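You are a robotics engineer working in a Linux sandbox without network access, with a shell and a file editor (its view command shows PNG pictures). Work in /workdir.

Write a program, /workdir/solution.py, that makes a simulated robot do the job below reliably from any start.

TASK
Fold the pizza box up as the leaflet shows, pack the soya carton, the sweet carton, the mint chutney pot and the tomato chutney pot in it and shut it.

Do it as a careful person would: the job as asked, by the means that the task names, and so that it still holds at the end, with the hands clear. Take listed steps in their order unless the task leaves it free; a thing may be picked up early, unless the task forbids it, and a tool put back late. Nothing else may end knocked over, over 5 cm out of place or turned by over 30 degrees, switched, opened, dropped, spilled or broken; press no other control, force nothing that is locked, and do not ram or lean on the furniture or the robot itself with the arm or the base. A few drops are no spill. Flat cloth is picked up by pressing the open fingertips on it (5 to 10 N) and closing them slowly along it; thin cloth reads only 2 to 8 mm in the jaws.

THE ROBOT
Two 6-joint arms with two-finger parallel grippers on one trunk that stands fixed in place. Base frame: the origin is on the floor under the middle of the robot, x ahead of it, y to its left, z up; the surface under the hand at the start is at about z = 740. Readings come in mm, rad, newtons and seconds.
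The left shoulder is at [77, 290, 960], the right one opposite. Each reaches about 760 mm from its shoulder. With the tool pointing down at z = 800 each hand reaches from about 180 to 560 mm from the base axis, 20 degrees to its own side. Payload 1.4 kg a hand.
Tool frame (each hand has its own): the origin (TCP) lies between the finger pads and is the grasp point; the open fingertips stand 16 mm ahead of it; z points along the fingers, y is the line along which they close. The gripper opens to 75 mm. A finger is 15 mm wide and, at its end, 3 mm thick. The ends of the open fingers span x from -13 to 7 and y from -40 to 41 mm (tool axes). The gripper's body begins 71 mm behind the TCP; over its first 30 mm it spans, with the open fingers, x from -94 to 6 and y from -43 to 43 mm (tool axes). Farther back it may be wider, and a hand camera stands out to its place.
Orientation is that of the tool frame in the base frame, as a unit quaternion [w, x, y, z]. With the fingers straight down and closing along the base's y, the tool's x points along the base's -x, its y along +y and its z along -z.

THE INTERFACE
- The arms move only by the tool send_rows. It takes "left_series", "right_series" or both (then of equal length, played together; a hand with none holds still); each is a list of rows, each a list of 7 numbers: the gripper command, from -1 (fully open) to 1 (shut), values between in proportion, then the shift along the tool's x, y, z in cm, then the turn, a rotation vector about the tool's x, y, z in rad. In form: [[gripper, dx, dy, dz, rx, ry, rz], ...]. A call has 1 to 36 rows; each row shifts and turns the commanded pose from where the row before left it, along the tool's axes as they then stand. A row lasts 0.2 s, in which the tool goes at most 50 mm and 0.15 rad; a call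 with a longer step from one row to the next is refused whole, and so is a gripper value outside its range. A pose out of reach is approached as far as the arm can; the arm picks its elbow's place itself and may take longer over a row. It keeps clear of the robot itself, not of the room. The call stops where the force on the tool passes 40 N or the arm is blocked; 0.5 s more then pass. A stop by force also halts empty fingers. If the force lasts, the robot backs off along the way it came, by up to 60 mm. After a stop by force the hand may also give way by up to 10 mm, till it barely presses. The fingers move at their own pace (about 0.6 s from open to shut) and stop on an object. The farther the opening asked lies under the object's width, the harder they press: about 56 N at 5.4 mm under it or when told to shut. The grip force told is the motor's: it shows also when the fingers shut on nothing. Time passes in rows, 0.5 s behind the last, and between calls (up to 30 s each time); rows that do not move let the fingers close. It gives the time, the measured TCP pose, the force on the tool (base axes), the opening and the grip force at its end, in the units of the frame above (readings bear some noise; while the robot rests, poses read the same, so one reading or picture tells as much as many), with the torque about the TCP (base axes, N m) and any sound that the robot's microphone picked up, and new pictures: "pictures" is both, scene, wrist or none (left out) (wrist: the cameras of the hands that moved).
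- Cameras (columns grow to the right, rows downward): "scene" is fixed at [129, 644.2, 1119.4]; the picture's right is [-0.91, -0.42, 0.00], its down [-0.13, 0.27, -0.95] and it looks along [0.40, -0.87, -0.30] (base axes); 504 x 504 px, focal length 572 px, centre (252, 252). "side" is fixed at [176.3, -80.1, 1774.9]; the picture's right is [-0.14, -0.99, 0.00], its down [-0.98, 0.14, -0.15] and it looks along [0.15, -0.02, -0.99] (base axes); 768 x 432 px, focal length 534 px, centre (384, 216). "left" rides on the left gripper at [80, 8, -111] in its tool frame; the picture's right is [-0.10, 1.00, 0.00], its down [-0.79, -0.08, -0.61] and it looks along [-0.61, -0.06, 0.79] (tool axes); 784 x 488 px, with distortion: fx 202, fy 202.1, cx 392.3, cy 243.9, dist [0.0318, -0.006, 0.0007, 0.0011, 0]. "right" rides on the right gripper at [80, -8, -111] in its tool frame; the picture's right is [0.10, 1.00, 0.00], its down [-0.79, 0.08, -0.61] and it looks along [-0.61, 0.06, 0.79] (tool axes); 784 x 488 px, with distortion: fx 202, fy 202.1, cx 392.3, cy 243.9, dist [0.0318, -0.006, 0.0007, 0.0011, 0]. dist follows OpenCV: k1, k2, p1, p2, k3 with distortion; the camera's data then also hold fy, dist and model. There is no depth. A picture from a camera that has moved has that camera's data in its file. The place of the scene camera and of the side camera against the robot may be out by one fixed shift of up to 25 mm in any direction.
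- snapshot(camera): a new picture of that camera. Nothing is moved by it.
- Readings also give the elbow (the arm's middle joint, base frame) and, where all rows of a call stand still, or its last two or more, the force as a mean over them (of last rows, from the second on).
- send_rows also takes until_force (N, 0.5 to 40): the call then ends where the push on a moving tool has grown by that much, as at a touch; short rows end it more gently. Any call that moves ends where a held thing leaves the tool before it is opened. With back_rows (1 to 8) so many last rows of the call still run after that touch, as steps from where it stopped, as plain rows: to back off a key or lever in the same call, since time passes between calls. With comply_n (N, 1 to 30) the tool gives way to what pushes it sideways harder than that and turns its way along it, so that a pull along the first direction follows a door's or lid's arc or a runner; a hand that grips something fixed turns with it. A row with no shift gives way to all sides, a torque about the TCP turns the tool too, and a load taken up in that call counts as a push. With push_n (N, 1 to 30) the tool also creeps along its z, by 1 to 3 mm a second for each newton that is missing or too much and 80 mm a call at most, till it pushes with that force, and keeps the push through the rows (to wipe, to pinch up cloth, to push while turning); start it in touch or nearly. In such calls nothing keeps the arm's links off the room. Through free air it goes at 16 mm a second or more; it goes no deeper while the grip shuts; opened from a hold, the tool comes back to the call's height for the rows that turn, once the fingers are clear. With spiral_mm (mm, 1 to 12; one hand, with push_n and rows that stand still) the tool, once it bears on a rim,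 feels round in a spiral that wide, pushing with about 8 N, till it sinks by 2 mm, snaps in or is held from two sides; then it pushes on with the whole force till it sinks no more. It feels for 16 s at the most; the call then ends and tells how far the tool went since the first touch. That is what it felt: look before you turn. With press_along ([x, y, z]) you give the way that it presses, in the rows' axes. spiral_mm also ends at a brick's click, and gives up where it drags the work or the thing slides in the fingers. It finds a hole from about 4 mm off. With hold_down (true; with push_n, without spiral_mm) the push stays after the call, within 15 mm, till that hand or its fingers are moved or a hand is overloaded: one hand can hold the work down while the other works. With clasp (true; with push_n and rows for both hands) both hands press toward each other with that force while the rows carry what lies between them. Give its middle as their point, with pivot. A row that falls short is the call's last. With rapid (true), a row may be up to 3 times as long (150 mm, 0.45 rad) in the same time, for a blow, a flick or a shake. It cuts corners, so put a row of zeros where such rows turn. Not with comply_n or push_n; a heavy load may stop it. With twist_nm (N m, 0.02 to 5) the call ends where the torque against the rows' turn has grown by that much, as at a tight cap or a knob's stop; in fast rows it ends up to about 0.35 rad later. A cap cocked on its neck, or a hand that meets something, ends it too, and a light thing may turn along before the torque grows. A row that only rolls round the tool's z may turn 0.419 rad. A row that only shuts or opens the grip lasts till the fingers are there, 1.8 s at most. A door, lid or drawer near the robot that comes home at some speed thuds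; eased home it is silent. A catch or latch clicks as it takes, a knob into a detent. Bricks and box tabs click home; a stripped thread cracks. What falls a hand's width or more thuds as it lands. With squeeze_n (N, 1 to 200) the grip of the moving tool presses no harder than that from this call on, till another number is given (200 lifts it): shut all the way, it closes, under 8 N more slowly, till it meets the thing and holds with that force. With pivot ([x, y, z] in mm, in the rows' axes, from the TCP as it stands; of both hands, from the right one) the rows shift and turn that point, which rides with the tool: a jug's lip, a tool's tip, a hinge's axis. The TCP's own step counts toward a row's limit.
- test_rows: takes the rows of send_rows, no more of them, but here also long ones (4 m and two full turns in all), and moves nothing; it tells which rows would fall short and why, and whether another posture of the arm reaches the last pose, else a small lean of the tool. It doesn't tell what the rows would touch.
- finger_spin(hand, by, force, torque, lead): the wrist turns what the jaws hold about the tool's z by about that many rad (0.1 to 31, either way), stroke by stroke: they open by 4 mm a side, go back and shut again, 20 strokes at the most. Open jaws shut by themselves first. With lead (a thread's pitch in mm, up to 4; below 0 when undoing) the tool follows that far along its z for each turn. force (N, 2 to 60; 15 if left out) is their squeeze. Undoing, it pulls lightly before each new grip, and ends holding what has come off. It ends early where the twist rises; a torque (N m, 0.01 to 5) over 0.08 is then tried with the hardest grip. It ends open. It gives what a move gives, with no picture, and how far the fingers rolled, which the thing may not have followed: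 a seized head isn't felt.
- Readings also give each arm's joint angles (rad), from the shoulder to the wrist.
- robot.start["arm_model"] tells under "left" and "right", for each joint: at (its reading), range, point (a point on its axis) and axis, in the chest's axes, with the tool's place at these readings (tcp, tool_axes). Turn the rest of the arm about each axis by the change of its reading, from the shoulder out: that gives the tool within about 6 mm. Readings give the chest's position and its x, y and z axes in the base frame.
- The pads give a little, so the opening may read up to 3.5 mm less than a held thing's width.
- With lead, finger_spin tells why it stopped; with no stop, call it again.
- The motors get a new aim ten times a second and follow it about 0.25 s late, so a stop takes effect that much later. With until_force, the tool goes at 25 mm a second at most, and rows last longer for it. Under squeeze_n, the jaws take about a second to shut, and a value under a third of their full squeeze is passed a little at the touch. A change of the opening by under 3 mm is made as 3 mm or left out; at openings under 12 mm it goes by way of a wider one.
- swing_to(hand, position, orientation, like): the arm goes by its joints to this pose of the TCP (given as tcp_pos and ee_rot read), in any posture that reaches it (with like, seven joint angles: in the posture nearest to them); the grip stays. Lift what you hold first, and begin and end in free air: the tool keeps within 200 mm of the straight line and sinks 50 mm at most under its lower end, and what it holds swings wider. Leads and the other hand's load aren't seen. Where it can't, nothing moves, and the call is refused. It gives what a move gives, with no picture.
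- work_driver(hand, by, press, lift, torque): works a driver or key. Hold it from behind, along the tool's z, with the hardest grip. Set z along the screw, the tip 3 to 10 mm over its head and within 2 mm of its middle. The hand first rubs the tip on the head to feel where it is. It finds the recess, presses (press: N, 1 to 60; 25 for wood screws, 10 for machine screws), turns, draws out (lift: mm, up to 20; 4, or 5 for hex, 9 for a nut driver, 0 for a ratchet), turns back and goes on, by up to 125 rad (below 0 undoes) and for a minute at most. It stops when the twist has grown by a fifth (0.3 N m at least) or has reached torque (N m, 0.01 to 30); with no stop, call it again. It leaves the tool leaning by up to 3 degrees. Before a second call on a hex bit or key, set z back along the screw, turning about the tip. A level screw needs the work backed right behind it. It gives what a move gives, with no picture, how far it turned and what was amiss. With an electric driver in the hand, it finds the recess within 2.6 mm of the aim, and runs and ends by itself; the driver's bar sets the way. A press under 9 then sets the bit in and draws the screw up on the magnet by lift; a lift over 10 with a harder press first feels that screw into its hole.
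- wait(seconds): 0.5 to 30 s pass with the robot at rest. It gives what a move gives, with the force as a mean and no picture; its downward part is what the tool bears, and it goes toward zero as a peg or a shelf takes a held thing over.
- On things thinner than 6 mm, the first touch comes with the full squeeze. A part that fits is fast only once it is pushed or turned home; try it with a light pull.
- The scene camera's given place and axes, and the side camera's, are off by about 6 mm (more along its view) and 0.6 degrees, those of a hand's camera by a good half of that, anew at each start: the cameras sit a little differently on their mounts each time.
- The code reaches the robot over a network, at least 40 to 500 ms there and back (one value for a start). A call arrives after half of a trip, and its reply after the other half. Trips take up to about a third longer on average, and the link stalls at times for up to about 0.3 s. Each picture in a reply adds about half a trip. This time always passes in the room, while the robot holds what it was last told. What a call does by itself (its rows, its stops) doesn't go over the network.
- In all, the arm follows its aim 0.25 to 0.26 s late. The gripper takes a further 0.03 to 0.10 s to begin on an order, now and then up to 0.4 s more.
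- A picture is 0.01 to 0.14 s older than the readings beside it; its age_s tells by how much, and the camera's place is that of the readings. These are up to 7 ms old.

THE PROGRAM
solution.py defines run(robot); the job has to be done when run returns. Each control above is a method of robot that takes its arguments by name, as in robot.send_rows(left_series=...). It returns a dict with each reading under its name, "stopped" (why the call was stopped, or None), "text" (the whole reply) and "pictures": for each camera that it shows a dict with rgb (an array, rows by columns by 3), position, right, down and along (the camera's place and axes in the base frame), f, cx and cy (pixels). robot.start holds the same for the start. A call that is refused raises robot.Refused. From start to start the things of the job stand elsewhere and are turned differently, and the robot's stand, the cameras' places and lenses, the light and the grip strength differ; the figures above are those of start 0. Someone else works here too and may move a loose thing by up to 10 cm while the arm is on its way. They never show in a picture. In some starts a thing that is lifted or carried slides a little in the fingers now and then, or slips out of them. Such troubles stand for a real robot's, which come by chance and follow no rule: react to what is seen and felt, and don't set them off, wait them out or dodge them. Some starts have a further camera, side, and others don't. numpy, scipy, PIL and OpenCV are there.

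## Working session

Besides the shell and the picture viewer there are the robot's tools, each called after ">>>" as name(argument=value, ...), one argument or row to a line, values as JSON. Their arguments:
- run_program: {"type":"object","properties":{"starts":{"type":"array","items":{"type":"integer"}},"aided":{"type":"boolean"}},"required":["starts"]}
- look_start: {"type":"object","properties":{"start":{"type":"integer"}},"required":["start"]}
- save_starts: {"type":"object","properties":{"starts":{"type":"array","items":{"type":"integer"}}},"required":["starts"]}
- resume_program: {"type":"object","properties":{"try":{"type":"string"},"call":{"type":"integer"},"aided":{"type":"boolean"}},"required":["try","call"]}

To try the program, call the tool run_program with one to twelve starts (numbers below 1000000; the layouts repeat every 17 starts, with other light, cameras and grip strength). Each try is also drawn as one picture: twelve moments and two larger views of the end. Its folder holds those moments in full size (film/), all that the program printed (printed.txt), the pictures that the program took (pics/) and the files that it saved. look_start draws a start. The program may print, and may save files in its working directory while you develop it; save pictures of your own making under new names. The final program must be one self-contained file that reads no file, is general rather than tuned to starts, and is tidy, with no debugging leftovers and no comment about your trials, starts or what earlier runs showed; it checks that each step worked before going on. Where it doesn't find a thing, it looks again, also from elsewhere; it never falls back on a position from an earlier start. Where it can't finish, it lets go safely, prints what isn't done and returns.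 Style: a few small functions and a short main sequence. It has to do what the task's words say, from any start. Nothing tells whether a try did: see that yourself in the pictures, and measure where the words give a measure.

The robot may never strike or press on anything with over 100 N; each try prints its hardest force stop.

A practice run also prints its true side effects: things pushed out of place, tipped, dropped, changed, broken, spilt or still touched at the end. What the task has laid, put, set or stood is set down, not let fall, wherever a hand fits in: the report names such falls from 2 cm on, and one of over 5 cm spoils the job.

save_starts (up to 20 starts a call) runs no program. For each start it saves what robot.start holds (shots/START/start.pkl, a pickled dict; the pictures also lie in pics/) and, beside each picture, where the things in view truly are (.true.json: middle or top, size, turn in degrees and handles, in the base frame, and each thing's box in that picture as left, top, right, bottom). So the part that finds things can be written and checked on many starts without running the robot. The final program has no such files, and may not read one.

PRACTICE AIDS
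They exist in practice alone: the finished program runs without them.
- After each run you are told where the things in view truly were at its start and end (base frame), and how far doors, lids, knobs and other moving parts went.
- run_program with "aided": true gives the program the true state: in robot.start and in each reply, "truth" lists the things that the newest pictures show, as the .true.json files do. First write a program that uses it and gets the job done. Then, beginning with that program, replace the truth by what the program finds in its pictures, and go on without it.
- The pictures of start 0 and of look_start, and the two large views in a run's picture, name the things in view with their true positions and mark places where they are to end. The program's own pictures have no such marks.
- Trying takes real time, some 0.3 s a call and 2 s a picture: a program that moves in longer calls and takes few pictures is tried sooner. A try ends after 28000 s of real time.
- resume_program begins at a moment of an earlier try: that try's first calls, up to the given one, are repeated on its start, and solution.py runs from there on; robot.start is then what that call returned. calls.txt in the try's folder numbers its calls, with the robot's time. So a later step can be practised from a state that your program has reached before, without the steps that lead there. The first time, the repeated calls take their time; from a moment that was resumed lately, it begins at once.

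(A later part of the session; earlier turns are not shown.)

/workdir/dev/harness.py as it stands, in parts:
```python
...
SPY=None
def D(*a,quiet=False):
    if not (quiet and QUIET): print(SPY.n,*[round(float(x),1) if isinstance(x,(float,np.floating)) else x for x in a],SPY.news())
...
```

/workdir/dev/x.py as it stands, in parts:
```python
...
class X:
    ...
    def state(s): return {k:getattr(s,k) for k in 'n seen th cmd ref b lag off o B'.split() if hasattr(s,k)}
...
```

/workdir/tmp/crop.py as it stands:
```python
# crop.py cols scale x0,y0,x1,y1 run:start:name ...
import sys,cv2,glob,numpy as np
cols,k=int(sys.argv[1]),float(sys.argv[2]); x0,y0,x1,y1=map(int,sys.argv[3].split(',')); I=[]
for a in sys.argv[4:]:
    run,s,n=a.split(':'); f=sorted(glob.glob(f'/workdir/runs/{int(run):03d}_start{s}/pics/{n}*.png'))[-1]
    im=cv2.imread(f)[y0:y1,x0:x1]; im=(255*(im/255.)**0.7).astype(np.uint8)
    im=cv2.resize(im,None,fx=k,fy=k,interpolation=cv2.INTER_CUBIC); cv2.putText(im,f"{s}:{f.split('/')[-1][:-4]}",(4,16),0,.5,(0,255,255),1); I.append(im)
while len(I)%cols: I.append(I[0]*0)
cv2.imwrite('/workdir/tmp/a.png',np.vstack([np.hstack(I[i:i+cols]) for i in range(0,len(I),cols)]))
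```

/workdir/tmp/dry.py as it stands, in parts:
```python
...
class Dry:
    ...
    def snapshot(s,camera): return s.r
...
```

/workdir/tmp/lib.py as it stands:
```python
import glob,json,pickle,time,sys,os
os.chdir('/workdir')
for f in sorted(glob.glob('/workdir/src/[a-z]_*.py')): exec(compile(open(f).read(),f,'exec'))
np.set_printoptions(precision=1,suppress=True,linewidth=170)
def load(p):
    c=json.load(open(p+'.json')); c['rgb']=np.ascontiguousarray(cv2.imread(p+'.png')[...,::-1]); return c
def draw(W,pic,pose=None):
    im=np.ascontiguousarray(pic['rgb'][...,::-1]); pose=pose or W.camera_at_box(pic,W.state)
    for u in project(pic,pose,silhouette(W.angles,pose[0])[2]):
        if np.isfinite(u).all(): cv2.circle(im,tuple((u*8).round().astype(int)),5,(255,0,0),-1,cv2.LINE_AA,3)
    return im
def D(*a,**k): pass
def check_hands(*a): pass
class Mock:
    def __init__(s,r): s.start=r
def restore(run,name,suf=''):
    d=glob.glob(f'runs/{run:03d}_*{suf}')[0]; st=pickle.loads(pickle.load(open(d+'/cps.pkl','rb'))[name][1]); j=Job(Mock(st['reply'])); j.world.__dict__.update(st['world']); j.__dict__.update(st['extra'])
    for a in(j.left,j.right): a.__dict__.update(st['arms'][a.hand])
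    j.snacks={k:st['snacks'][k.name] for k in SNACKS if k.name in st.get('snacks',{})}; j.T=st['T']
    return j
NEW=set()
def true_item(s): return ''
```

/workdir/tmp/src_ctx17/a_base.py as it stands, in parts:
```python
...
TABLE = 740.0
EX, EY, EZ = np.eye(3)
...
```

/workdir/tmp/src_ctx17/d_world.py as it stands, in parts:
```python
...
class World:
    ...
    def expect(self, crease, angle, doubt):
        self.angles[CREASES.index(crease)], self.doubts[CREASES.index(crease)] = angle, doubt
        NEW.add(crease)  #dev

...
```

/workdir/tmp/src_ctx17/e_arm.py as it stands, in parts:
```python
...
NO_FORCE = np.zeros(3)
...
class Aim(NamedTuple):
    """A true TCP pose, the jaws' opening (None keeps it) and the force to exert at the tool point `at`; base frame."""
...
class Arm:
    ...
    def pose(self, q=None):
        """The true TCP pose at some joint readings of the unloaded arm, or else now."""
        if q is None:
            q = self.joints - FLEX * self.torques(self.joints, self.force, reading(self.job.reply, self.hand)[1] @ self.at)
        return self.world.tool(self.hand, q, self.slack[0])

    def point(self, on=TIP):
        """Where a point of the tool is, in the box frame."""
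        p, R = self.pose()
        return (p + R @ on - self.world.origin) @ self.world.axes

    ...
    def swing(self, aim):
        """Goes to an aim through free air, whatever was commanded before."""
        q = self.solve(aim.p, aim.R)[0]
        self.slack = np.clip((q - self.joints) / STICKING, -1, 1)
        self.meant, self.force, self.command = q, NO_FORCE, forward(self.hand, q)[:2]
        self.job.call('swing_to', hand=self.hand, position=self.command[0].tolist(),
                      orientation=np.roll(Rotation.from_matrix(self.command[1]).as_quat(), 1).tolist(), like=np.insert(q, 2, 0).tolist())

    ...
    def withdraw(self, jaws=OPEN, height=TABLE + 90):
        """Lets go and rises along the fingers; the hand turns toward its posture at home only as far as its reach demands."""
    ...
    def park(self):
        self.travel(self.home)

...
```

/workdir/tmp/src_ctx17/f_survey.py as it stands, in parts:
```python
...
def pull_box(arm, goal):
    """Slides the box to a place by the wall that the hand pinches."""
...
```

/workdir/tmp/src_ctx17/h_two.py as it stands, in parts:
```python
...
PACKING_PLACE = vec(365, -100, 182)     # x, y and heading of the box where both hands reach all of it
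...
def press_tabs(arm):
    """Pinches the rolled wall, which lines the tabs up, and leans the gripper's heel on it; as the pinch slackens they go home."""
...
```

View /workdir/runs/121_start8/film.png

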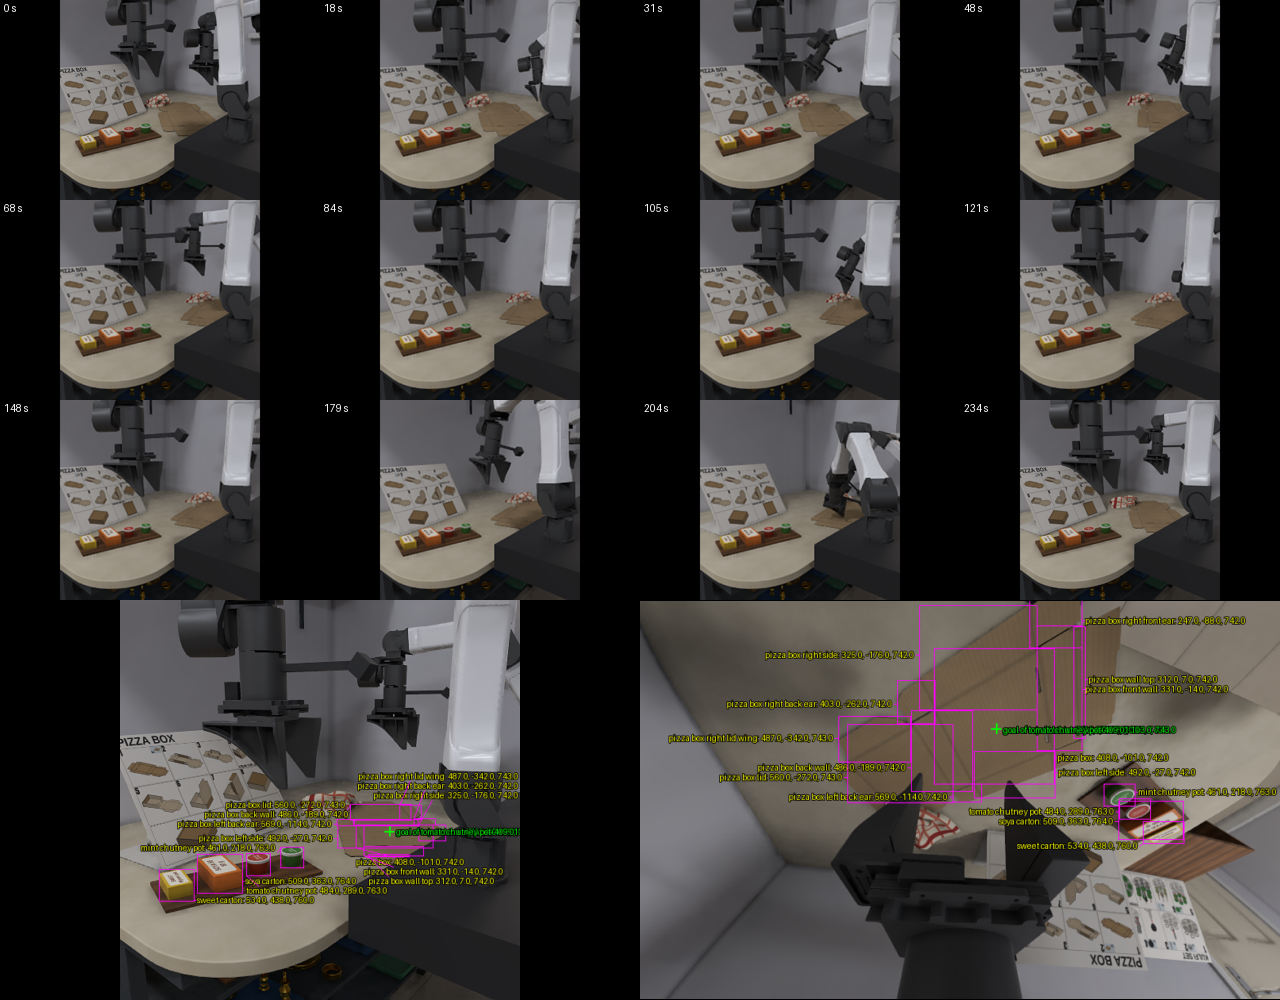

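```bash
cd /workdir && ls runs/121_start8/pics | grep right.png | tr '\n' ' '; echo; ls runs/121_start14/pics | grep right.png | tr '\n' ' '; ls runs | grep -E '^11[5-8]' | tr '\n' ' '; cat dev/x6.py | head -70; python3 tmp/crop.py 2 2.4 260,110,524,310 121:8:015 121:8:099 121:14:015 121:14:067
```

```text
000_right.png 006_right.png 008_right.png 009_right.png 011_right.png 012_right.png 014_right.png 015_right.png 027_right.png 040_right.png 057_right.png 059_right.png 060_right.png 061_right.png 063_right.png 064_right.png 074_right.png 075_right.png 077_right.png 078_right.png 079_right.png 081_right.png 082_right.png 099_right.png 129_right.png 
000_right.png 006_right.png 008_right.png 009_right.png 011_right.png 012_right.png 014_right.png 015_right.png 028_right.png 039_right.png 041_right.png 042_right.png 044_right.png 045_right.png 047_right.png 048_right.png 067_right.png 092_right.png 115_start36 116_start48 116_start49 116_start50 116_start51 116_start52 116_start55 116_start58 116_start61 116_start62 116_start64 117_start14 117_start8 118_start49 QUIET=True
def rx(d): return spin(np.radians(d)*EX)
def on_panel(name,x,y,z,**angles):
    R,t=(part[list(PANELS).index(name)] for part in panel_frames([angles.get(c,0) for c in CREASES]))
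    return R@vec(x,y,z)+t
def lid_way(j,back,lid,lean,press=0):
    R=rx(-lean)@down(0,12); tilt=90-back-lid
    if tilt>lean-17:
        return j.aim(on_panel('lid',0,314.7,-1.5,back=back,lid=lid),R,0,on=vec(0,12.3,-14))
    return j.aim(on_panel('lid',0,280,-1.5,back=back,lid=lid),R,0,(0,0,-press),on=TIP+3*EY*min(1,max(0,(90-lid)/60)))
def experiment(j):
    a,h=j.right,j.left; W=j.world
    for l in (20,35,50,62): a.move(lid_way(j,90,l,20),step=10)
    D('lid')
    h.move(j.aim((15,-74,50),rx(18)@down(0,10),force=(0,0,-2)),turn=0.05); D('horn',h.point())
    for l in (68,74,79,83): a.move(lid_way(j,90,l,20),step=10); D('lid',l,a.point())
    cp('tucked')
    p,R=h.pose(); h.move(Aim(p,R),j.aim((15,-90,90),rx(25)@down(0,10)),j.aim((15,-130,110),rx(25)@down(0,10)),step=10); D('horn out'); h.park()
    for l,f in ((87,0),(90,2),(90,6),(90,15)): a.move(lid_way(j,90,l,15,f),step=5); D('lid',l,f,a.point())
    cp('pressed')
    a.move(lid_way(j,90,90,15)); p,R=a.pose(); a.move(Aim(p+15*EZ,R),step=4); D('off'); a.move(Aim(p+150*EZ,R)); D('off')
    a.picture(overhead(j,55,150)); D('end'); j.call('wait',seconds=10); a.picture(overhead(j,55,0)); D('end')
```

View /workdir/tmp/a.png

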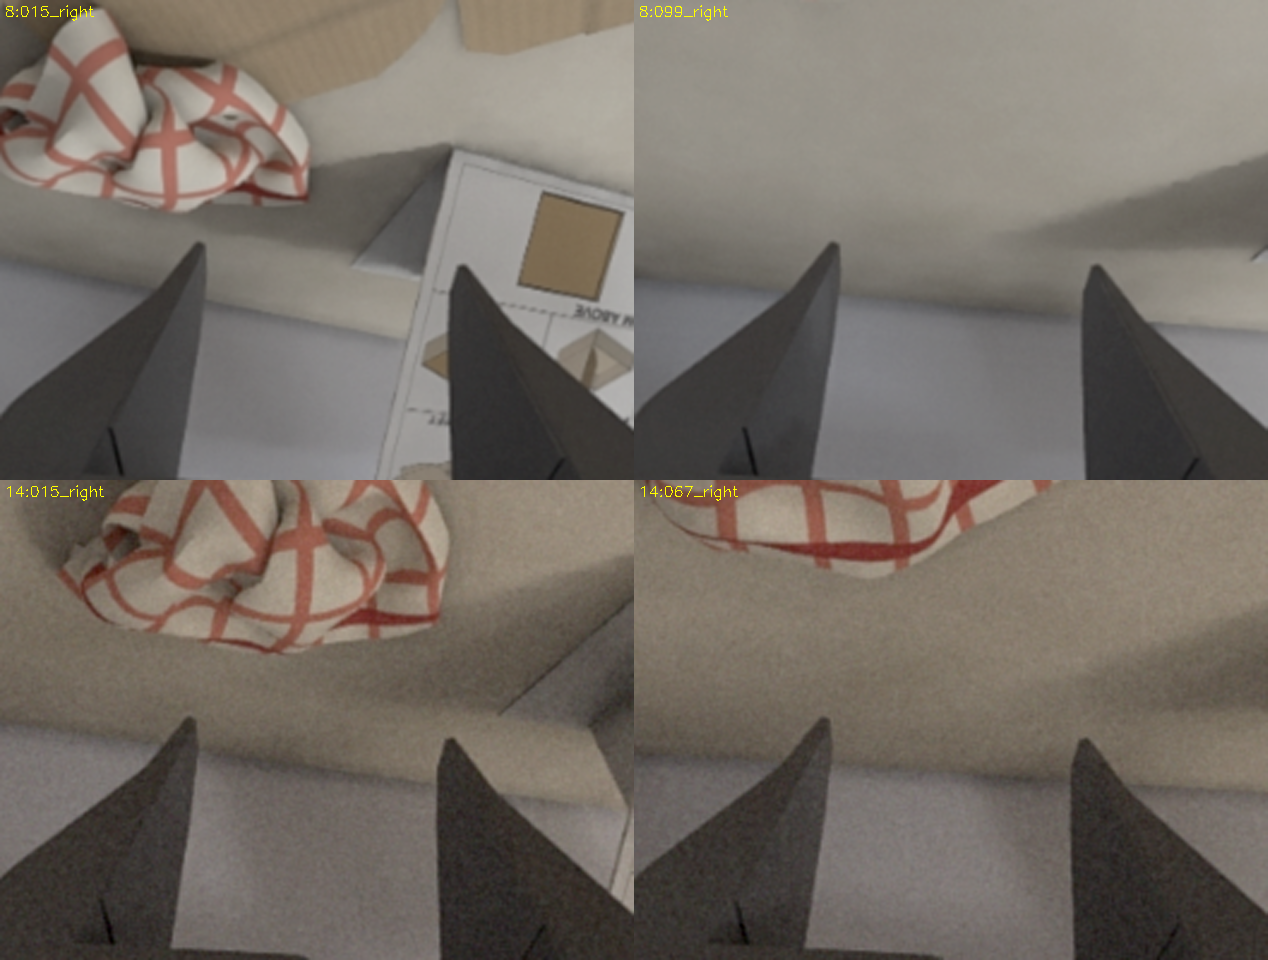

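```bash
cd /workdir && python3 tmp/crop.py 2 1.9 150,0,490,220 121:8:015 121:8:099 121:14:015 121:14:067; for s in 8 14; do grep -v '^\s*$' runs/117_start$s/printed.txt | cut -c1-150 | tail -22; done; sed -n '/^def experiment/,$p' runs/117_start8/solution.py | head -50
```

```text
8 survey 6 [422.8 -53.8 222.7]  box(426,-42,1,225,0)
9 towel [ 739.7 -226.2  760. ] 2202 [751.0, -218.0, 762.0] 
12 grip 5 5.5 [749.0, -216.0, 757.0]  box(424,-40,1,225,0)
13 lift 15 [ -3.   -0.6 -10.3] 5.5 [744.0, -218.0, 762.0]  back=2 lid=2 box(421,-37,1,225,0)
14 lift 40 [ -6.8  -1.4 -18.7] 5.5 [740.0, -218.0, 771.0]  box(418,-36,6,224,2)
15 lift 65 [ -7.2  -1.1 -17.1] 5.5 [739.0, -217.0, 788.0]  box(419,-37,17,224,5)
16 lift 90 [ -5.9  -1.6 -18.7] 5.5 [737.0, -217.0, 804.0]  box(421,-39,26,224,8)
16 end t=37 
8 survey 6 [412.3 -93.8 208.4]  box(427,-91,1,209,0)
9 towel [ 680.6 -255.   760. ] 2402 [698.0, -264.0, 763.0] 
12 grip 5 4.7 [697.0, -263.0, 756.0] 
13 lift 15 [-0.2 -0.8 -2.8] 4.3 [695.0, -263.0, 763.0]  box(422,-90,4,209,1)
14 lift 40 [ 0.7 -0.8 -2.5] 4.3 [694.0, -263.0, 778.0]  box(422,-89,15,209,5)
15 lift 65 [ 0.2 -1.6 -2.6] 4.3 [692.0, -263.0, 794.0]  box(422,-89,24,210,8)
16 lift 90 [ 0.6 -0.7 -2.8] 4.3 [691.0, -263.0, 813.0]  box(425,-91,35,210,11)
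16 end t=42 
def experiment(j):
    for arm in sorted((j.left, j.right), key=lambda arm: -SIDE[arm.hand] * arm.pose()[0][1]):
        arm.swing(arm.home)
    arm=j.right; W=j.world
    survey(arm, np.arange(96, 265, 6.0) - W.state[2])
    t=find_towel(arm, beside_blank(W)); sh=links('right')[0][1]; inward=rz(heading(sh-t))@EX
    def hold(h,jaws=None,d=vec(0,0,0)):
        p=t+back*inward+h*EZ+d
        return reaching(arm,p,np.interp(np.linalg.norm((p-sh)[:2]),(470,600,650),(25,44,52)),jaws)
    for back in range(5,70,5):
        if arm.margin(hold(70),hold(-13))>0.03: break
    T=lambda:SPY.T.get('towel',{}).get('centre')
    arm.picture(hold(70,OPEN)); arm.move(hold(-10),step=12,pictures='wrist'); arm.work_jaws(0,40); D('grip',back,arm.width,T())
    for h in (15,40,65,90):
        try: arm.follow(hold(h),step=10,pictures='wrist')
        except Stuck as e: D('E',e)
        D('lift',h,arm.pose()[0]-hold(h).p,arm.width,T())
```

View /workdir/tmp/a.png

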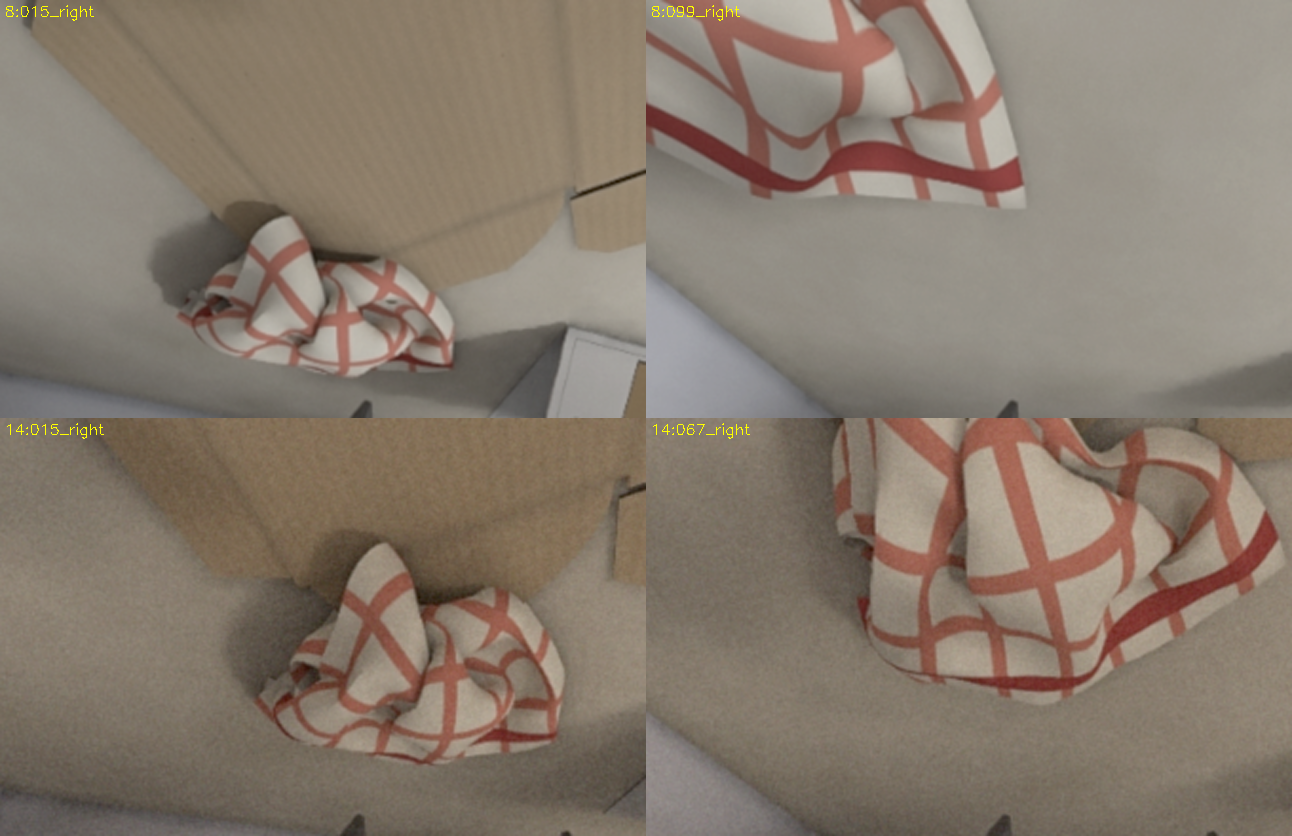

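```bash
cd /workdir && ls runs | grep -E '_start(8|14|25|31|48)$' | tr '\n' ' '; for r in $(ls runs | grep -E '_start(8|14|25|31|48)$' | tail -12 | head -8); do echo; echo "== $r"; sed -n '/^def experiment/,$p' runs/$r/solution.py | grep -v 'STEPS\|getattr(j,.done\|persist(j,step)' | cut -c1-220 | head -16; grep -E 'pull|tug|draw' runs/$r/printed.txt | cut -c1-120 | tail -8; done
```

```text
075_start8 078_start14 081_start14 081_start8 082_start25 082_start31 083_start31 084_start14 084_start8 085_start14 086_start8 087_start14 088_start14 089_start8 090_start8 091_start14 100_start14 101_start14 102_start8 103_start14 104_start8 105_start8 106_start8 107_start8 108_start8 109_start8 110_start8 116_start48 117_start14 117_start8 121_start14 121_start8 
== 104_start8
def experiment(j):
    W=j.world; arm=j.right; found=find_towel(j.right, beside_blank(j.world))
    RL=down(-60, 42, -60); P=vec(-30,20,2.5); pin(j.left, -30, 20, RL, press=22)
    g=(found-W.origin)@W.axes+vec(0,10,-6)
    R=max([down(a,l,b) for a in(45,60,75) for l in(35,42,48) for b in(-30,0,30)],key=lambda R:min(0.1,arm.margin(j.aim(g+90*EZ,R),j.aim(g,R)))+min(0.1,arm.margin(j.aim(g+vec(-50,90,0),R),j.aim(g+vec(-20,230,0),R))))
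    come_down(arm,g,R,OPEN,90); D('grip',arm.work_jaws(0,200)); F=2; way=rz(115)@EX; far=40
    try:
      for i in range(26):
          a=j.aim(g+(far+15)*way+(24+F)*EZ,R,force=F*way)
          if arm.margin(a)<0.02 or F>26 or far>230: D('quit'); break
          if F>4: j.left.move(j.aim(vec(*j.left.point()[:2],2.5),RL,force=-24*EZ-min(F-2,10)*way))
          arm.follow(a,step=8,rest=10*(F>6),pictures='wrist')
          before,far=far,(arm.point()-g)@way
          D('pull',F,round(far),vec(*j.reply['right_force']).round(),vec(*j.reply['left_force']).round(),j.left.point().round())
          F=F+2 if far<before+3 else F-2*(far>before+15)*(F>2)
    finally:
87 pull 2 58 [-5.  2.  0.] [ 1. -1. 22.] [-28.  27.   9.] 
88 pull 4 68 [-7.  2.  0.] [ 0.  0. 23.] [-28.  27.   9.] 
89 pull 4 72 [-8.  5.  2.] [ 0. -1. 22.] [-28.  27.   9.] 
90 pull 4 74 [-10.   4.   1.] [-0. -1. 22.] [-28.  27.   9.] 
92 pull 6 77 [-4.  4.  0.] [ 0.  2. 22.] [-27.  27.   7.]  back=1
94 pull 8 80 [-7.  6.  1.] [ 1. -0. 21.] [-28.  27.   8.]  box(366,-93,0,192,0)
96 pull 10 86 [-9.  8. -1.] [ 3. -2. 19.] [-28.  28.   8.]  back=2 box(367,-95,0,193,0)
98 pull 10 88 [-9.  7.  1.] [ 2. -2. 20.] [-28.  28.   8.] 

== 105_start8
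def experiment(j):
    W=j.world; arm=j.right; j.__dict__.setdefault('table_edge',262)
    place_box(j.right, vec(365,-110,184)); j.right.park()
    found=find_towel(j.right, beside_blank(j.world))
    RL=down(-90,45,-90); come_down(j.left,(-91,-40,16),RL,62); hold=j.aim((-87,-40,16),RL); j.left.move(hold._replace(jaws=30)); D('side',j.left.work_jaws(0,200))
    g=(found-W.origin)@W.axes+vec(0,10,-6); R=down(60,45,-30)
    come_down(arm,g,R,OPEN,90); D('grip',g,arm.work_jaws(0,200)); F=2; way=rz(100)@EX; far=40
    try:
      for i in range(22):
          a=j.aim(g+(far+12)*way+24*EZ,R,force=F*way)
          if arm.margin(a)<0.02 or F>27 or far>230: D('quit'); break
          if F>4: j.left.follow(hold._replace(force=-F*W.axes@way-4*EZ))
          arm.follow(a,step=8,rest=10*(F>10),pictures='wrist' if F>10 else 'none')
          before,far=far,(arm.point()-g)@way
          D('pull',F,round(far),round(arm.point()[2]),vec(*j.reply['right_force']).round(),vec(*j.reply['left_force']).round(),j.left.point().round(),arm.width)
          F=F+3 if far<before+8 else F-3*(far>before+15)*(F>2)
248 pull 2 148 23 [-4.  3.  2.] [ 3. -1. -0.] [-86. -41.  15.] 0.0 
249 pull 2 153 20 [-8.  9.  3.] [ 2. -2.  0.] [-86. -41.  15.] 0.0 
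251 pull 5 157 18 [-4. 12.  1.] [ 2. -4.  3.] [-89. -42.  15.] 0.0 
253 pull 8 160 18 [-7. 17.  0.] [ 2. -4.  6.] [-86. -50.  15.] 0.0  side-=88 box(371,-104,0,188,0)
255 pull 11 165 17 [-5. 20. -0.] [ 3. -6.  8.] [-86. -53.  16.] 0.0  box(371,-100,1,188,0)
257 pull 14 170 17 [-6. 25. -1.] [ 2. -6.  9.] [-86. -59.  16.] 0.0  side-=87 box(370,-95,1,188,0)
259 pull 17 175 16 [-4. 29. -3.] [ 3. -5. 10.] [-84. -68.  16.] 0.0  side-=85 box(367,-86,1,189,0)
261 pull 20 180 17 [-6. 33. -4.] [ 3. -7. 13.] [-84. -70.  16.] 0.0  box(367,-84,1,189,0)

== 106_start8
def experiment(j):
    W=j.world; arm=j.right; j.__dict__.setdefault('table_edge',262)
    place_box(j.right, vec(375,-70,184)); j.right.park()
    found=find_towel(j.right, beside_blank(j.world))
    RL=down(-90,45,-90); come_down(j.left,(-91,-40,16),RL,62); hold=j.aim((-87,-40,16),RL); j.left.move(hold._replace(jaws=30)); D('side',j.left.work_jaws(0,200))
    g=(found-W.origin)@W.axes+vec(10,10,-16); R=down(-40,42,-40)
    come_down(arm,g,R,OPEN,90); D('grip',g,arm.work_jaws(0,200)); F=2; way=rz(105)@EX; far=40
    try:
      for i in range(22):
          a=j.aim(g+(far+12)*way+24*EZ,R,force=F*way)
          if arm.margin(a)<0.02 or F>27 or far>190 or arm.width<.5: D('quit'); break
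          if F>4: j.left.follow(hold._replace(force=-0.75*F*W.axes@way-4*EZ))
          arm.follow(a,step=8,rest=10*(F>10),pictures='wrist' if F>10 else 'none')
          before,far=far,(arm.point()-g)@way
          D('pull',F,round(far),round(arm.point()[2]),vec(*j.reply['right_force']).round(),vec(*j.reply['left_force']).round(),j.left.point().round(),arm.width)
          F=F+3 if far<before+8 else F-3*(far>before+15)*(F>2)
243 pull 2 44 12 [0. 2. 0.] [ 3. -2. -1.] [-91. -35.  21.] 5.2  box(389,-73,3,187,1)
245 pull 5 50 12 [-4.  5.  1.] [ 2. -3.  2.] [-93. -39.  20.] 5.2  box(388,-71,1,188,0)
247 pull 8 60 14 [-8.  7.  1.] [ 5. -6.  4.] [-92. -40.  19.] 5.5  flap=-1
249 pull 8 64 12 [-9. 10.  2.] [ 4. -8.  2.] [-92. -40.  19.] 5.5  box(390,-74,1,190,0)
251 pull 11 71 13 [-6. 11.  0.] [ 3. -8.  4.] [-93. -39.  19.] 5.5 
253 pull 14 77 13 [-7. 14.  1.] [  6. -12.   2.] [-93. -39.  20.] 5.8  flap=-2 box(391,-77,1,192,0)
255 pull 17 82 12 [-10.  17.   1.] [  6. -14.  -0.] [-94. -38.  21.] 6.1 

== 107_start8
def experiment(j):
    W=j.world; arm=j.right; j.__dict__.setdefault('table_edge',262)
    place_box(j.right, vec(375,-70,184)); j.right.park()
    found=find_towel(j.right, beside_blank(j.world))
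    RL=down(-90,45,-90); come_down(j.left,(-91,-40,16),RL,62); hold=j.aim((-87,-40,16),RL); j.left.move(hold._replace(jaws=30)); D('side',j.left.work_jaws(0,200))
    j.left.follow(hold._replace(force=-15*EZ))
    g=(found-W.origin)@W.axes+vec(10,10,-16); R=down(-20,42,-20); N=vec(-70,350,0) if g[1]>330 else vec(-115,g[1],0)
    come_down(arm,g,R,OPEN,90); D('grip',g,arm.work_jaws(0,200)); far=70; cp('g')
    try:
      for h in [105,70,35,0,-35,0,50,100,140,175,210,245,280,245,200,150,100,50,10,-20,30,90,150,200,250]:
        way=rz(h)@EX
        for i in range(6):
          p=N+(far+25)*way+35*EZ; a=j.aim(p,R,force=2*way)
          if arm.margin(a)<0.02 or p[1]>510: break
          arm.follow(a,step=20)
          before,far=far,(arm.point()-N)@way

== 108_start8
def experiment(j):
    W=j.world; arm=j.right; j.__dict__.setdefault('table_edge',262)
    place_box(j.right, vec(345,45,180)); j.right.park()
    found=find_towel(j.right, beside_blank(j.world)); g=(found-W.origin)@W.axes; cp('g')
    flap=g[1]>310; N,P=(vec(-68,350,0),(-5,342)) if flap else (vec(-124,305,0),(-110,235))
    g=g+vec(-15,10,-14); R=down(-20,28,-20)
    come_down(arm,g,R,OPEN,90); D('grip',g,arm.work_jaws(0,200)); R=down(60,25,60); way=vec(-.25,.3,.92)
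    arm.follow(j.aim(N+vec(-60,70,60),R),step=15)
    RL=down(-80,47,-70); pin(j.left,*P,RL,0,24); far=60; F=0
    try:
      for i in range(16):
          a=j.aim(N+(far+25)*way,R,force=F*way)
          if arm.margin(a)<0.02 or F>22 or far>290 or arm.width<.5: D('quit'); break
          arm.follow(a,step=10,pictures='wrist' if F>4 else 'none')
          before,far=far,(arm.point()-N)@way
          D('pull',F,round(far),vec(*j.reply['right_force']).round(),vec(*j.reply['left_force']).round(),j.left.point().round(),arm.width)
418 pull 0 107 [ 0.  1. -3.] [-0.  1. 20.] [ -6. 348.  12.] 4.1 
419 pull 0 127 [-3.  2. -3.] [ 1.  0. 22.] [ -6. 348.  12.] 4.1  flap=6
420 pull 0 138 [-4.  2. -5.] [-1.  0. 21.] [ -6. 348.  12.] 4.1  flap=12
421 pull 3 147 [-6.  3. -8.] [ 0. -0. 20.] [ -6. 348.  12.] 4.1  flap=19
422 pull 6 158 [ -6.   3. -11.] [ 1.  1. 21.] [ -6. 348.  12.] 4.1  flap=26 box(364,-29,1,180,0)
423 pull 9 176 [ -4.   3. -10.] [-2.  1. 22.] [  2. 354.  16.] 4.1  be+=87 w+=6 be-=87 box(375,-41,9,184,6)
424 pull 9 218 [-1.  2. -4.] [-2. -1. 23.] [ 17. 359.  12.] 4.1  be+=94 back=-1 w+=30 flap=11 box(374,-43,44,189,30)
425 pull 9 251 [-7.  4. -8.] [-4. -1. 22.] [ 17. 359.  12.] 4.1  be+=90 w+=50 flap=9 box(356,-46,67,188,50)

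== 109_start8
def experiment(j):
    W=j.world; arm=j.right; j.__dict__.setdefault('table_edge',262)
    place_box(j.right, vec(345,45,180)); j.right.park()
    found=find_towel(j.right, beside_blank(j.world)); g=(found-W.origin)@W.axes; cp('g')
    flap=g[1]>310; N,P=(vec(-68,350,0),(-28,334)) if flap else (vec(-124,305,0),(-110,235))
    g=g+vec(-5,15,-14); R=down(90,25,90); way=vec(-.15,.25,.95)
    RL=down(-80,47,-70); pin(j.left,*P,RL,0,25); far=60; F=0
    come_down(arm,g,R,OPEN,90); D('grip',g,arm.work_jaws(0,200))
    arm.follow(j.aim(N+vec(-50,50,70),R),step=15); far=100
    try:
      for i in range(16):
          a=j.aim(N+(far+25)*way,R,force=F*way)
          if arm.margin(a)<0.02 or F>22 or far>200 or arm.width<.5: D('quit'); break
          arm.follow(a,step=10,pictures='wrist' if F>4 else 'none')
          before,far=far,(arm.point()-N)@way
          D('pull',F,round(far),vec(*j.reply['right_force']).round(),vec(*j.reply['left_force']).round(),j.left.point().round(),arm.width)

== 110_start8
def experiment(j):
    W=j.world; arm=j.right; j.__dict__.setdefault('table_edge',262)
    place_box(j.right, vec(345,45,180)); j.right.park()
    found=find_towel(j.right, beside_blank(j.world)); g=(found-W.origin)@W.axes; cp('g')
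    flap=g[1]>310; N,P=(vec(-80,332,0),(-35,332)) if flap else (vec(-124,305,0),(-110,235))
    g=g+vec(-5,15,-14); R=down(90,25,90); way=vec(-.15,.25,.95)
    arm.park(); RL=down(-80,47,-70); pin(j.left,*P,RL,0,25); far=60; F=0
    come_down(arm,g,R,OPEN,90); D('grip',g,arm.work_jaws(0,200))
    arm.follow(j.aim(N+vec(-50,50,70),R),step=15); far=100
    try:
      for i in range(16):
          a=j.aim(N+(far+25)*way,R,force=F*way)
          if arm.margin(a)<0.02 or F>22 or far>200 or arm.width<.5: D('quit'); break
          arm.follow(a,step=10,pictures='wrist' if F>4 else 'none')
          before,far=far,(arm.point()-N)@way
          D('pull',F,round(far),vec(*j.reply['right_force']).round(),vec(*j.reply['left_force']).round(),j.left.point().round(),arm.width)
418 pull 0 120 [ 5. -1. -1.] [-0.  0. 21.] [-36. 339.  12.] 4.1 
419 pull 0 140 [ 2.  0. -2.] [-0.  1. 22.] [-35. 339.  12.] 3.8 
420 pull 0 151 [-4.  2. -6.] [-1.  1. 22.] [-36. 339.  12.] 3.8 
421 pull 3 163 [-6.  4. -7.] [ 0. -1. 21.] [-35. 339.  12.] 3.5 
422 pull 3 175 [ 2.  1. -4.] [ 0.  1. 22.] [-35. 339.  12.] 3.2 
423 pull 3 181 [-9.  4. -9.] [ 0.  0. 22.] [-35. 339.  12.] 2.3 
424 pull 6 187 [ -7.   4. -11.] [ 0.  1. 22.] [-35. 340.  14.] 2.3  lid=-32 flap=11 box(360,38,18,181,11)
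425 pull 9 195 [ -4.   5. -12.] [ 0.  1. 21.] [-36. 343.  18.] 2.3  lid=-31 flap=1 box(365,37,19,180,11)

== 116_start48
def experiment(j):
```

```bash
cd /workdir && cat runs/120_start83/pics/330_right.json | head -c 600; echo; grep -v 'send_rows$' runs/120_start83/calls.txt | tr '\n' '|'; echo; sed -n '305,365p' runs/120_start83/calls.txt | awk '{printf "%s:%s ",$1,$2}'; cat tmp/replay.py
```

```text
{"position": [330.3, -194.3, 1076.7], "right": [-0.1787, 0.9839, -0.0092], "down": [0.7141, 0.136, 0.6867], "along": [0.6769, 0.1161, -0.7268], "f": 202.0, "cx": 392.3, "cy": 243.9, "fy": 202.1, "dist": [0.0318, -0.006, 0.0007, 0.0011, 0], "model": "radial", "age_s": 0.029}
1 1.2 s swing_to|2 2.8 s swing_to|325 638.0 s swing_to|359 700.9 s swing_to|363 709.2 s swing_to|383 747.6 s swing_to|387 756.1 s swing_to|410 797.0 s swing_to|414 805.4 s swing_to|439 848.1 s swing_to|443 856.5 s swing_to|
305:606.2 306:607.0 307:608.1 308:608.9 309:609.9 310:610.6 311:612.6 312:613.6 313:615.5 314:619.2 315:621.2 316:622.9 317:625.5 318:626.5 319:627.5 320:629.7 321:630.5 322:631.8 323:633.4 324:637.2 325:638.0 326:640.9 327:644.3 328:648.3 329:649.7 330:650.6 331:651.3 332:652.1 333:656.8 334:659.0 335:660.2 336:661.6 337:665.4 338:669.6 339:671.2 340:672.0 341:674.4 342:676.4 343:680.0 344:680.8 345:681.5 346:682.3 347:683.9 348:684.8 349:686.5 350:687.9 351:689.3 352:690.4 353:691.4 354:692.4 355:693.3 356:695.1 357:696.3 358:700.1 359:700.9 360:702.8 361:704.8 362:708.4 363:709.2 364:711.8 365:715.5 exec(open('/workdir/tmp/lib.py').read())
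def pics(run,start,hand,count=999):
    d=f'runs/{run:03d}_start{start}'; L=[e for e in pickle.load(open(d+'/log.pkl','rb')) if hand+'_tcp_pos' in e['r']]; o=[]; fs=sorted(glob.glob(d+f'/pics/*_{hand}.png'),key=lambda f:int(os.path.basename(f).split('_')[0]))
    st=pickle.load(open(f'shots/{start%17}/start.pkl','rb')); m=labelled(st['pictures'][hand],hand,st)['mount'][0]; C=np.array([p+R@m for p,R in(reading(e['r'],hand) for e in L)]); k=1
    for f in [f for f in fs if '/000_' not in f][:count]:
        p=load(f[:-4]); dd=np.linalg.norm(C[k:]-p['position'],axis=1); k+=np.flatnonzero(dd<dd.min()+.15)[0]; e=L[k]
        o.append(dict(labelled(p,hand,e['r'],e['cmd'][hand][3]),n=e['n'],fn=e['fn'],box=e['box'],miss=dd.min()))
    return o
def surveyed(P,turns=np.arange(110,251,6.)):
    W=World(); W.learn_fingertips(P); W.search(P[0],turns); print([W.see(p,80) for p in P],W.state[:3]); return W
```

```bash
cd /workdir && sed -n '280,305p' runs/120_start83/calls.txt | awk '{printf "%s:%s ",$1,$2}'; cat > dev/peek.py <<'EOF'
def experiment(j):
    r=SPY.start
    for h in('left','right'): print(h,r[h+'_tcp_pos'],r[h+'_force'],r[h+'_gripper_width'],r[h+'_grip_force'])
    print(r.get('stopped'))
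    for c in('left','right','side','scene'):
        try: SPY.snapshot(camera=c)
        except Exception as e: print(e)
    D('now')
EOF
./mk peek
```

```text
280:561.8 281:563.8 282:565.0 283:566.8 284:570.4 285:574.4 286:579.1 287:580.6 288:581.4 289:582.7 290:585.0 291:587.0 292:590.1 293:591.1 294:592.7 295:593.7 296:595.4 297:596.9 298:598.0 299:599.5 300:600.5 301:601.6 302:602.8 303:603.8 304:605.2 305:606.2 
```

>>> resume_program(
  try="120_start83",
  call=310,
  aided=true,
)

```text
start 83: the program ran to its end; ended at 611 s after 4 calls; force stops 0; side effects: snack box front is still touched; snack box inner is still touched; snack box right side is still touched; picture: runs/122_start83/film.png
truly, at the start (base frame, mm): pizza box middle [478.0, -81.0, 742.0], turned -168.0 degrees; soya carton middle [467.0, 234.0, 764.0], turned -86.0 degrees; pizza box inside top [479.0, -83.0, 743.0], turned -168.0 degrees; sweet carton middle [545.0, 240.0, 760.0], turned -86.0 degrees; mint chutney pot middle [314.0, 224.0, 763.0], turned -86.0 degrees; tomato chutney pot middle [389.0, 229.0, 763.0], turned -86.0 degrees; snack board middle [429.0, 232.0, 744.0], turned -86.0 degrees; pizza box right front ear middle [345.0, 11.0, 742.0], turned to 0.0 degrees (shut 90.0, open 0.0); pizza box right side middle [369.0, -104.0, 742.0], turned to 0.1 degrees (shut 90.0, open 0.0); pizza box right back ear middle [393.0, -218.0, 742.0], turned to -0.0 degrees (shut 90.0, open 0.0); pizza box inner wall middle [443.0, 88.0, 742.0], turned to -0.0 degrees (shut 90.0, open 0.0); pizza box front wall middle [454.0, 33.0, 742.0], turned to -0.0 degrees (shut 90.0, open 0.0); pizza box wall top middle [448.0, 61.0, 742.0], turned to -0.0 degrees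 (shut 90.0, open 0.0); pizza box back wall middle [502.0, -195.0, 742.0], turned to 0.1 degrees (shut 90.0, open 0.0); pizza box left front ear middle [563.0, 57.0, 742.0], turned to -0.0 degrees (shut 90.0, open 0.0); pizza box right lid wing middle [427.0, -329.0, 742.0], turned to -0.0 degrees (shut 90.0, open 0.0)
truly, at the end (base frame, mm): pizza box middle [401.0, -170.0, 742.0], turned -173.0 degrees; soya carton middle [467.0, 234.0, 764.0], turned -86.0 degrees; pizza box inside top [401.0, -171.0, 743.0], turned -173.0 degrees; sweet carton middle [545.0, 240.0, 760.0], turned -86.0 degrees; mint chutney pot middle [314.0, 224.0, 763.0], turned -86.0 degrees; tomato chutney pot middle [389.0, 229.0, 763.0], turned -86.0 degrees; pizza box right front ear middle [334.0, -89.0, 766.0], turned to 90.0 degrees (shut 90.0, open 0.0); pizza box right back ear middle [353.0, -267.0, 766.0], turned to 84.4 degrees (shut 90.0, open 0.0); pizza box right side middle [315.0, -180.0, 767.0], turned to 90.1 degrees (shut 90.0, open 0.0); pizza box inner wall middle [391.0, -85.0, 770.0], turned to 121.7 degrees (shut 90.0, open 0.0); pizza box front wall middle [390.0, -79.0, 767.0], turned to 90.6 degrees (shut 90.0, open 0.0); pizza box wall top middle [390.0, -82.0, 793.0], turned to 57.6 degrees (shut 90.0, open 0.0); pizza box back wall middle [415.0, -286.0, 742.0], turned to 0.0 degrees (shut 90.0, open 0.0); pizza box left front ear middle [448.0, -75.0, 768.0], turned to 90.0 degrees (shut 90.0, open 0.0); pizza box left back ear middle [470.0, -249.0, 768.0], turned to 92.6 degrees (shut 90.0, open 0.0); pizza box left side middle [488.0, -159.0, 767.0], turned to 87.6 degrees (shut 90.0, open 0.0)
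truly, parts that move: pizza box right front ear turns from 90 (shut) to 0 (open) degrees: 0 at the start, -8 to 158.4 on the way, 90 at the end; pizza box right side turns from 90 (shut) to 0 (open) degrees: 0.1 at the start, 0.1 to 139.2 on the way, 90.1 at the end; pizza box right back ear turns from 90 (shut) to 0 (open) degrees: -0 at the start, -8 to 162.9 on the way, 84.4 at the end; pizza box inner wall turns from 90 (shut) to 0 (open) degrees: -0 at the start, -0 to 122.9 on the way, 121.7 at the end; pizza box front wall turns from 90 (shut) to 0 (open) degrees: -0 at the start, -0 to 90.8 on the way, 90.6 at the end; pizza box wall top turns from 90 (shut) to 0 (open) degrees: -0 at the start, -0 to 57.6 on the way, 57.6 at the end; pizza box back wall turns from 90 (shut) to 0 (open) degrees: 0.1 at the start, -0.1 to 1.8 on the way, 0 at the end; pizza box left front ear turns from 90 (shut) to 0 (open) degrees: -0 at the start, -12.1 to 172 on the way, 90 at the end
```

```bash
cd /workdir; grep -v '^\s*$' runs/122_start83/printed.txt | cut -c1-200; ls runs/122_start83/pics; python3 - <<'EOF'
import cv2,glob,numpy as np
I=[]
for c in('left','right'):
    im=cv2.imread(sorted(glob.glob(f'/workdir/runs/122_start83/pics/*{c}.png'))[-1])[60:400,140:640]; I.append(cv2.resize((255*(im/255.)**.6).astype(np.uint8),None,fx=1.25,fy=1.25))
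cv2.imwrite('/workdir/tmp/a.png',np.hstack(I))
EOF
```

```text
left [327.7, -93.6, 773.5] [-1.0, 1.5, -0.4] 8.3 37.5
right [318.8, -234.3, 768.4] [0.5, -0.2, 18.2] 2.2 28.5
None
4 now  fe+=90 be+=84 side+=90 inner=122 front=91 top=58 fe-=90 be-=93 side-=88 box(401,-170,1,187,0)
4 end t=611 
358_left.json
358_left.png
359_right.json
359_right.png
360_side.json
360_side.png
361_scene.json
361_scene.png
```

View /workdir/tmp/a.png

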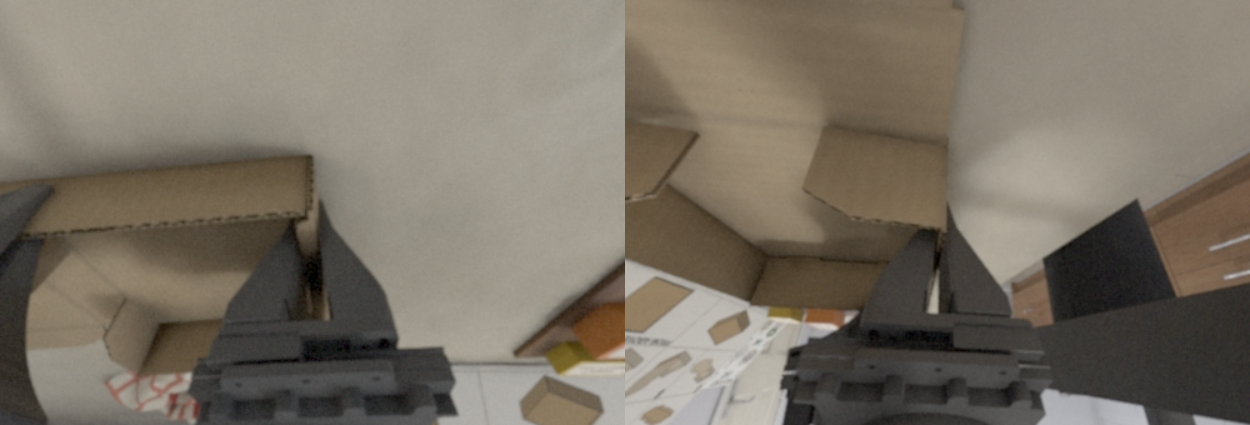

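```bash
cd /workdir && cat > dev/r83.py <<'EOF'
def setup(j):
    W=j.world; W.state[:3]=380.6,-181.2,184.8; j.rolled=True
    for a in(j.right,j.left):
        a.meant=a.joints; a.force=NO_FORCE; a.jaws=0; a.swing(Aim(*a.pose()))
    D('at',j.left.point(),j.right.point())
    for crease in ('front', 'top', 'inner', 'front ear+', 'front ear-', 'side+', 'side-'): W.expect(crease, 89.6, 0.5)
    j.right.withdraw(45, TABLE + 100); j.right.park()
def experiment(j):
    setup(j)
    pull_box(j.left, PACKING_PLACE + 3 * EZ); D('pulled',j.left.point())
    try: press_tabs(j.left)
    finally:
        for e in SPY.log[-9:]: print(e['n'],e['r'].get('t'),e['r'].get('left_force'),e['r'].get('left_gripper_width'),e['r'].get('left_tcp_pos'))
EOF
./mk r83 121:s4:83
```

```text
121_start83 315
```

>>> resume_program(
  try="120_start83",
  call=310,
  aided=true,
)

```text
start 83: the program ran to its end; ended at 645 s after 21 calls; force stops 0; side effects: none; picture: runs/123_start83/film.png
truly, at the start (base frame, mm): pizza box middle [478.0, -81.0, 742.0], turned -168.0 degrees; soya carton middle [467.0, 234.0, 764.0], turned -86.0 degrees; pizza box inside top [479.0, -83.0, 743.0], turned -168.0 degrees; sweet carton middle [545.0, 240.0, 760.0], turned -86.0 degrees; mint chutney pot middle [314.0, 224.0, 763.0], turned -86.0 degrees; tomato chutney pot middle [389.0, 229.0, 763.0], turned -86.0 degrees; snack board middle [429.0, 232.0, 744.0], turned -86.0 degrees; pizza box right front ear middle [345.0, 11.0, 742.0], turned to 0.0 degrees (shut 90.0, open 0.0); pizza box right side middle [369.0, -104.0, 742.0], turned to 0.1 degrees (shut 90.0, open 0.0); pizza box right back ear middle [393.0, -218.0, 742.0], turned to -0.0 degrees (shut 90.0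, open 0.0); pizza box inner wall middle [443.0, 88.0, 742.0], turned to -0.0 degrees (shut 90.0, open 0.0); pizza box front wall middle [454.0, 33.0, 742.0], turned to -0.0 degrees (shut 90.0, open 0.0); pizza box wall top middle [448.0, 61.0, 742.0], turned to -0.0 degrees (shut 90.0, open 0.0); pizza box back wall middle [502.0, -195.0, 742.0], turned to 0.1 degrees (shut 90.0, open 0.0); pizza box left front ear middle [563.0, 57.0, 742.0], turned to -0.0 degrees (shut 90.0, open 0.0); pizza box right lid wing middle [427.0, -329.0, 742.0], turned to -0.0 degrees (shut 90.0, open 0.0)
truly, at the end (base frame, mm): pizza box middle [384.0, -88.0, 742.0], turned -173.0 degrees; soya carton middle [467.0, 234.0, 764.0], turned -86.0 degrees; pizza box inside top [384.0, -90.0, 743.0], turned -173.0 degrees; sweet carton middle [545.0, 240.0, 760.0], turned -86.0 degrees; mint chutney pot middle [314.0, 224.0, 763.0], turned -86.0 degrees; tomato chutney pot middle [389.0, 229.0, 763.0], turned -86.0 degrees; pizza box right front ear middle [316.0, -8.0, 767.0], turned to 89.6 degrees (shut 90.0, open 0.0); pizza box wall top middle [373.0, -1.0, 792.0], turned to 83.2 degrees (shut 90.0, open 0.0); pizza box inner wall middle [373.0, -4.0, 768.0], turned to 95.9 degrees (shut 90.0, open 0.0); pizza box front wall middle [373.0, 3.0, 767.0], turned to 89.5 degrees (shut 90.0, open 0.0); pizza box right side middle [297.0, -99.0, 767.0], turned to 89.0 degrees (shut 90.0, open 0.0); pizza box left side middle [470.0, -78.0, 767.0], turned to 89.0 degrees (shut 90.0, open 0.0); pizza box right back ear middle [336.0, -186.0, 767.0], turned to 84.2 degrees (shut 90.0, open 0.0); pizza box left back ear middle [453.0, -168.0, 767.0], turned to 92.5 degrees (shut 90.0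, open 0.0); pizza box back wall middle [398.0, -204.0, 742.0], turned to 0.0 degrees (shut 90.0, open 0.0); pizza box right lid wing middle [311.0, -331.0, 742.0], turned to 0.0 degrees (shut 90.0, open 0.0)
truly, parts that move: pizza box right front ear turns from 90 (shut) to 0 (open) degrees: 0 at the start, 0 to 90 on the way, 89.6 at the end; pizza box right side turns from 90 (shut) to 0 (open) degrees: 0.1 at the start, 0.1 to 90.1 on the way, 89 at the end; pizza box right back ear turns from 90 (shut) to 0 (open) degrees: -0 at the start, -0 to 84.4 on the way, 84.2 at the end; pizza box inner wall turns from 90 (shut) to 0 (open) degrees: -0 at the start, -0 to 121.9 on the way, 95.9 at the end; pizza box front wall turns from 90 (shut) to 0 (open) degrees: -0 at the start, -0 to 90.6 on the way, 89.5 at the end; pizza box wall top turns from 90 (shut) to 0 (open) degrees: -0 at the start, -0 to 83.4 on the way, 83.2 at the end; pizza box back wall turns from 90 (shut) to 0 (open) degrees: 0.1 at the start, -1.3 to 0.7 on the way, 0 at the end; pizza box left front ear turns from 90 (shut) to 0 (open) degrees: -0 at the start, -0 to 90 on the way, 89.6 at the end
```

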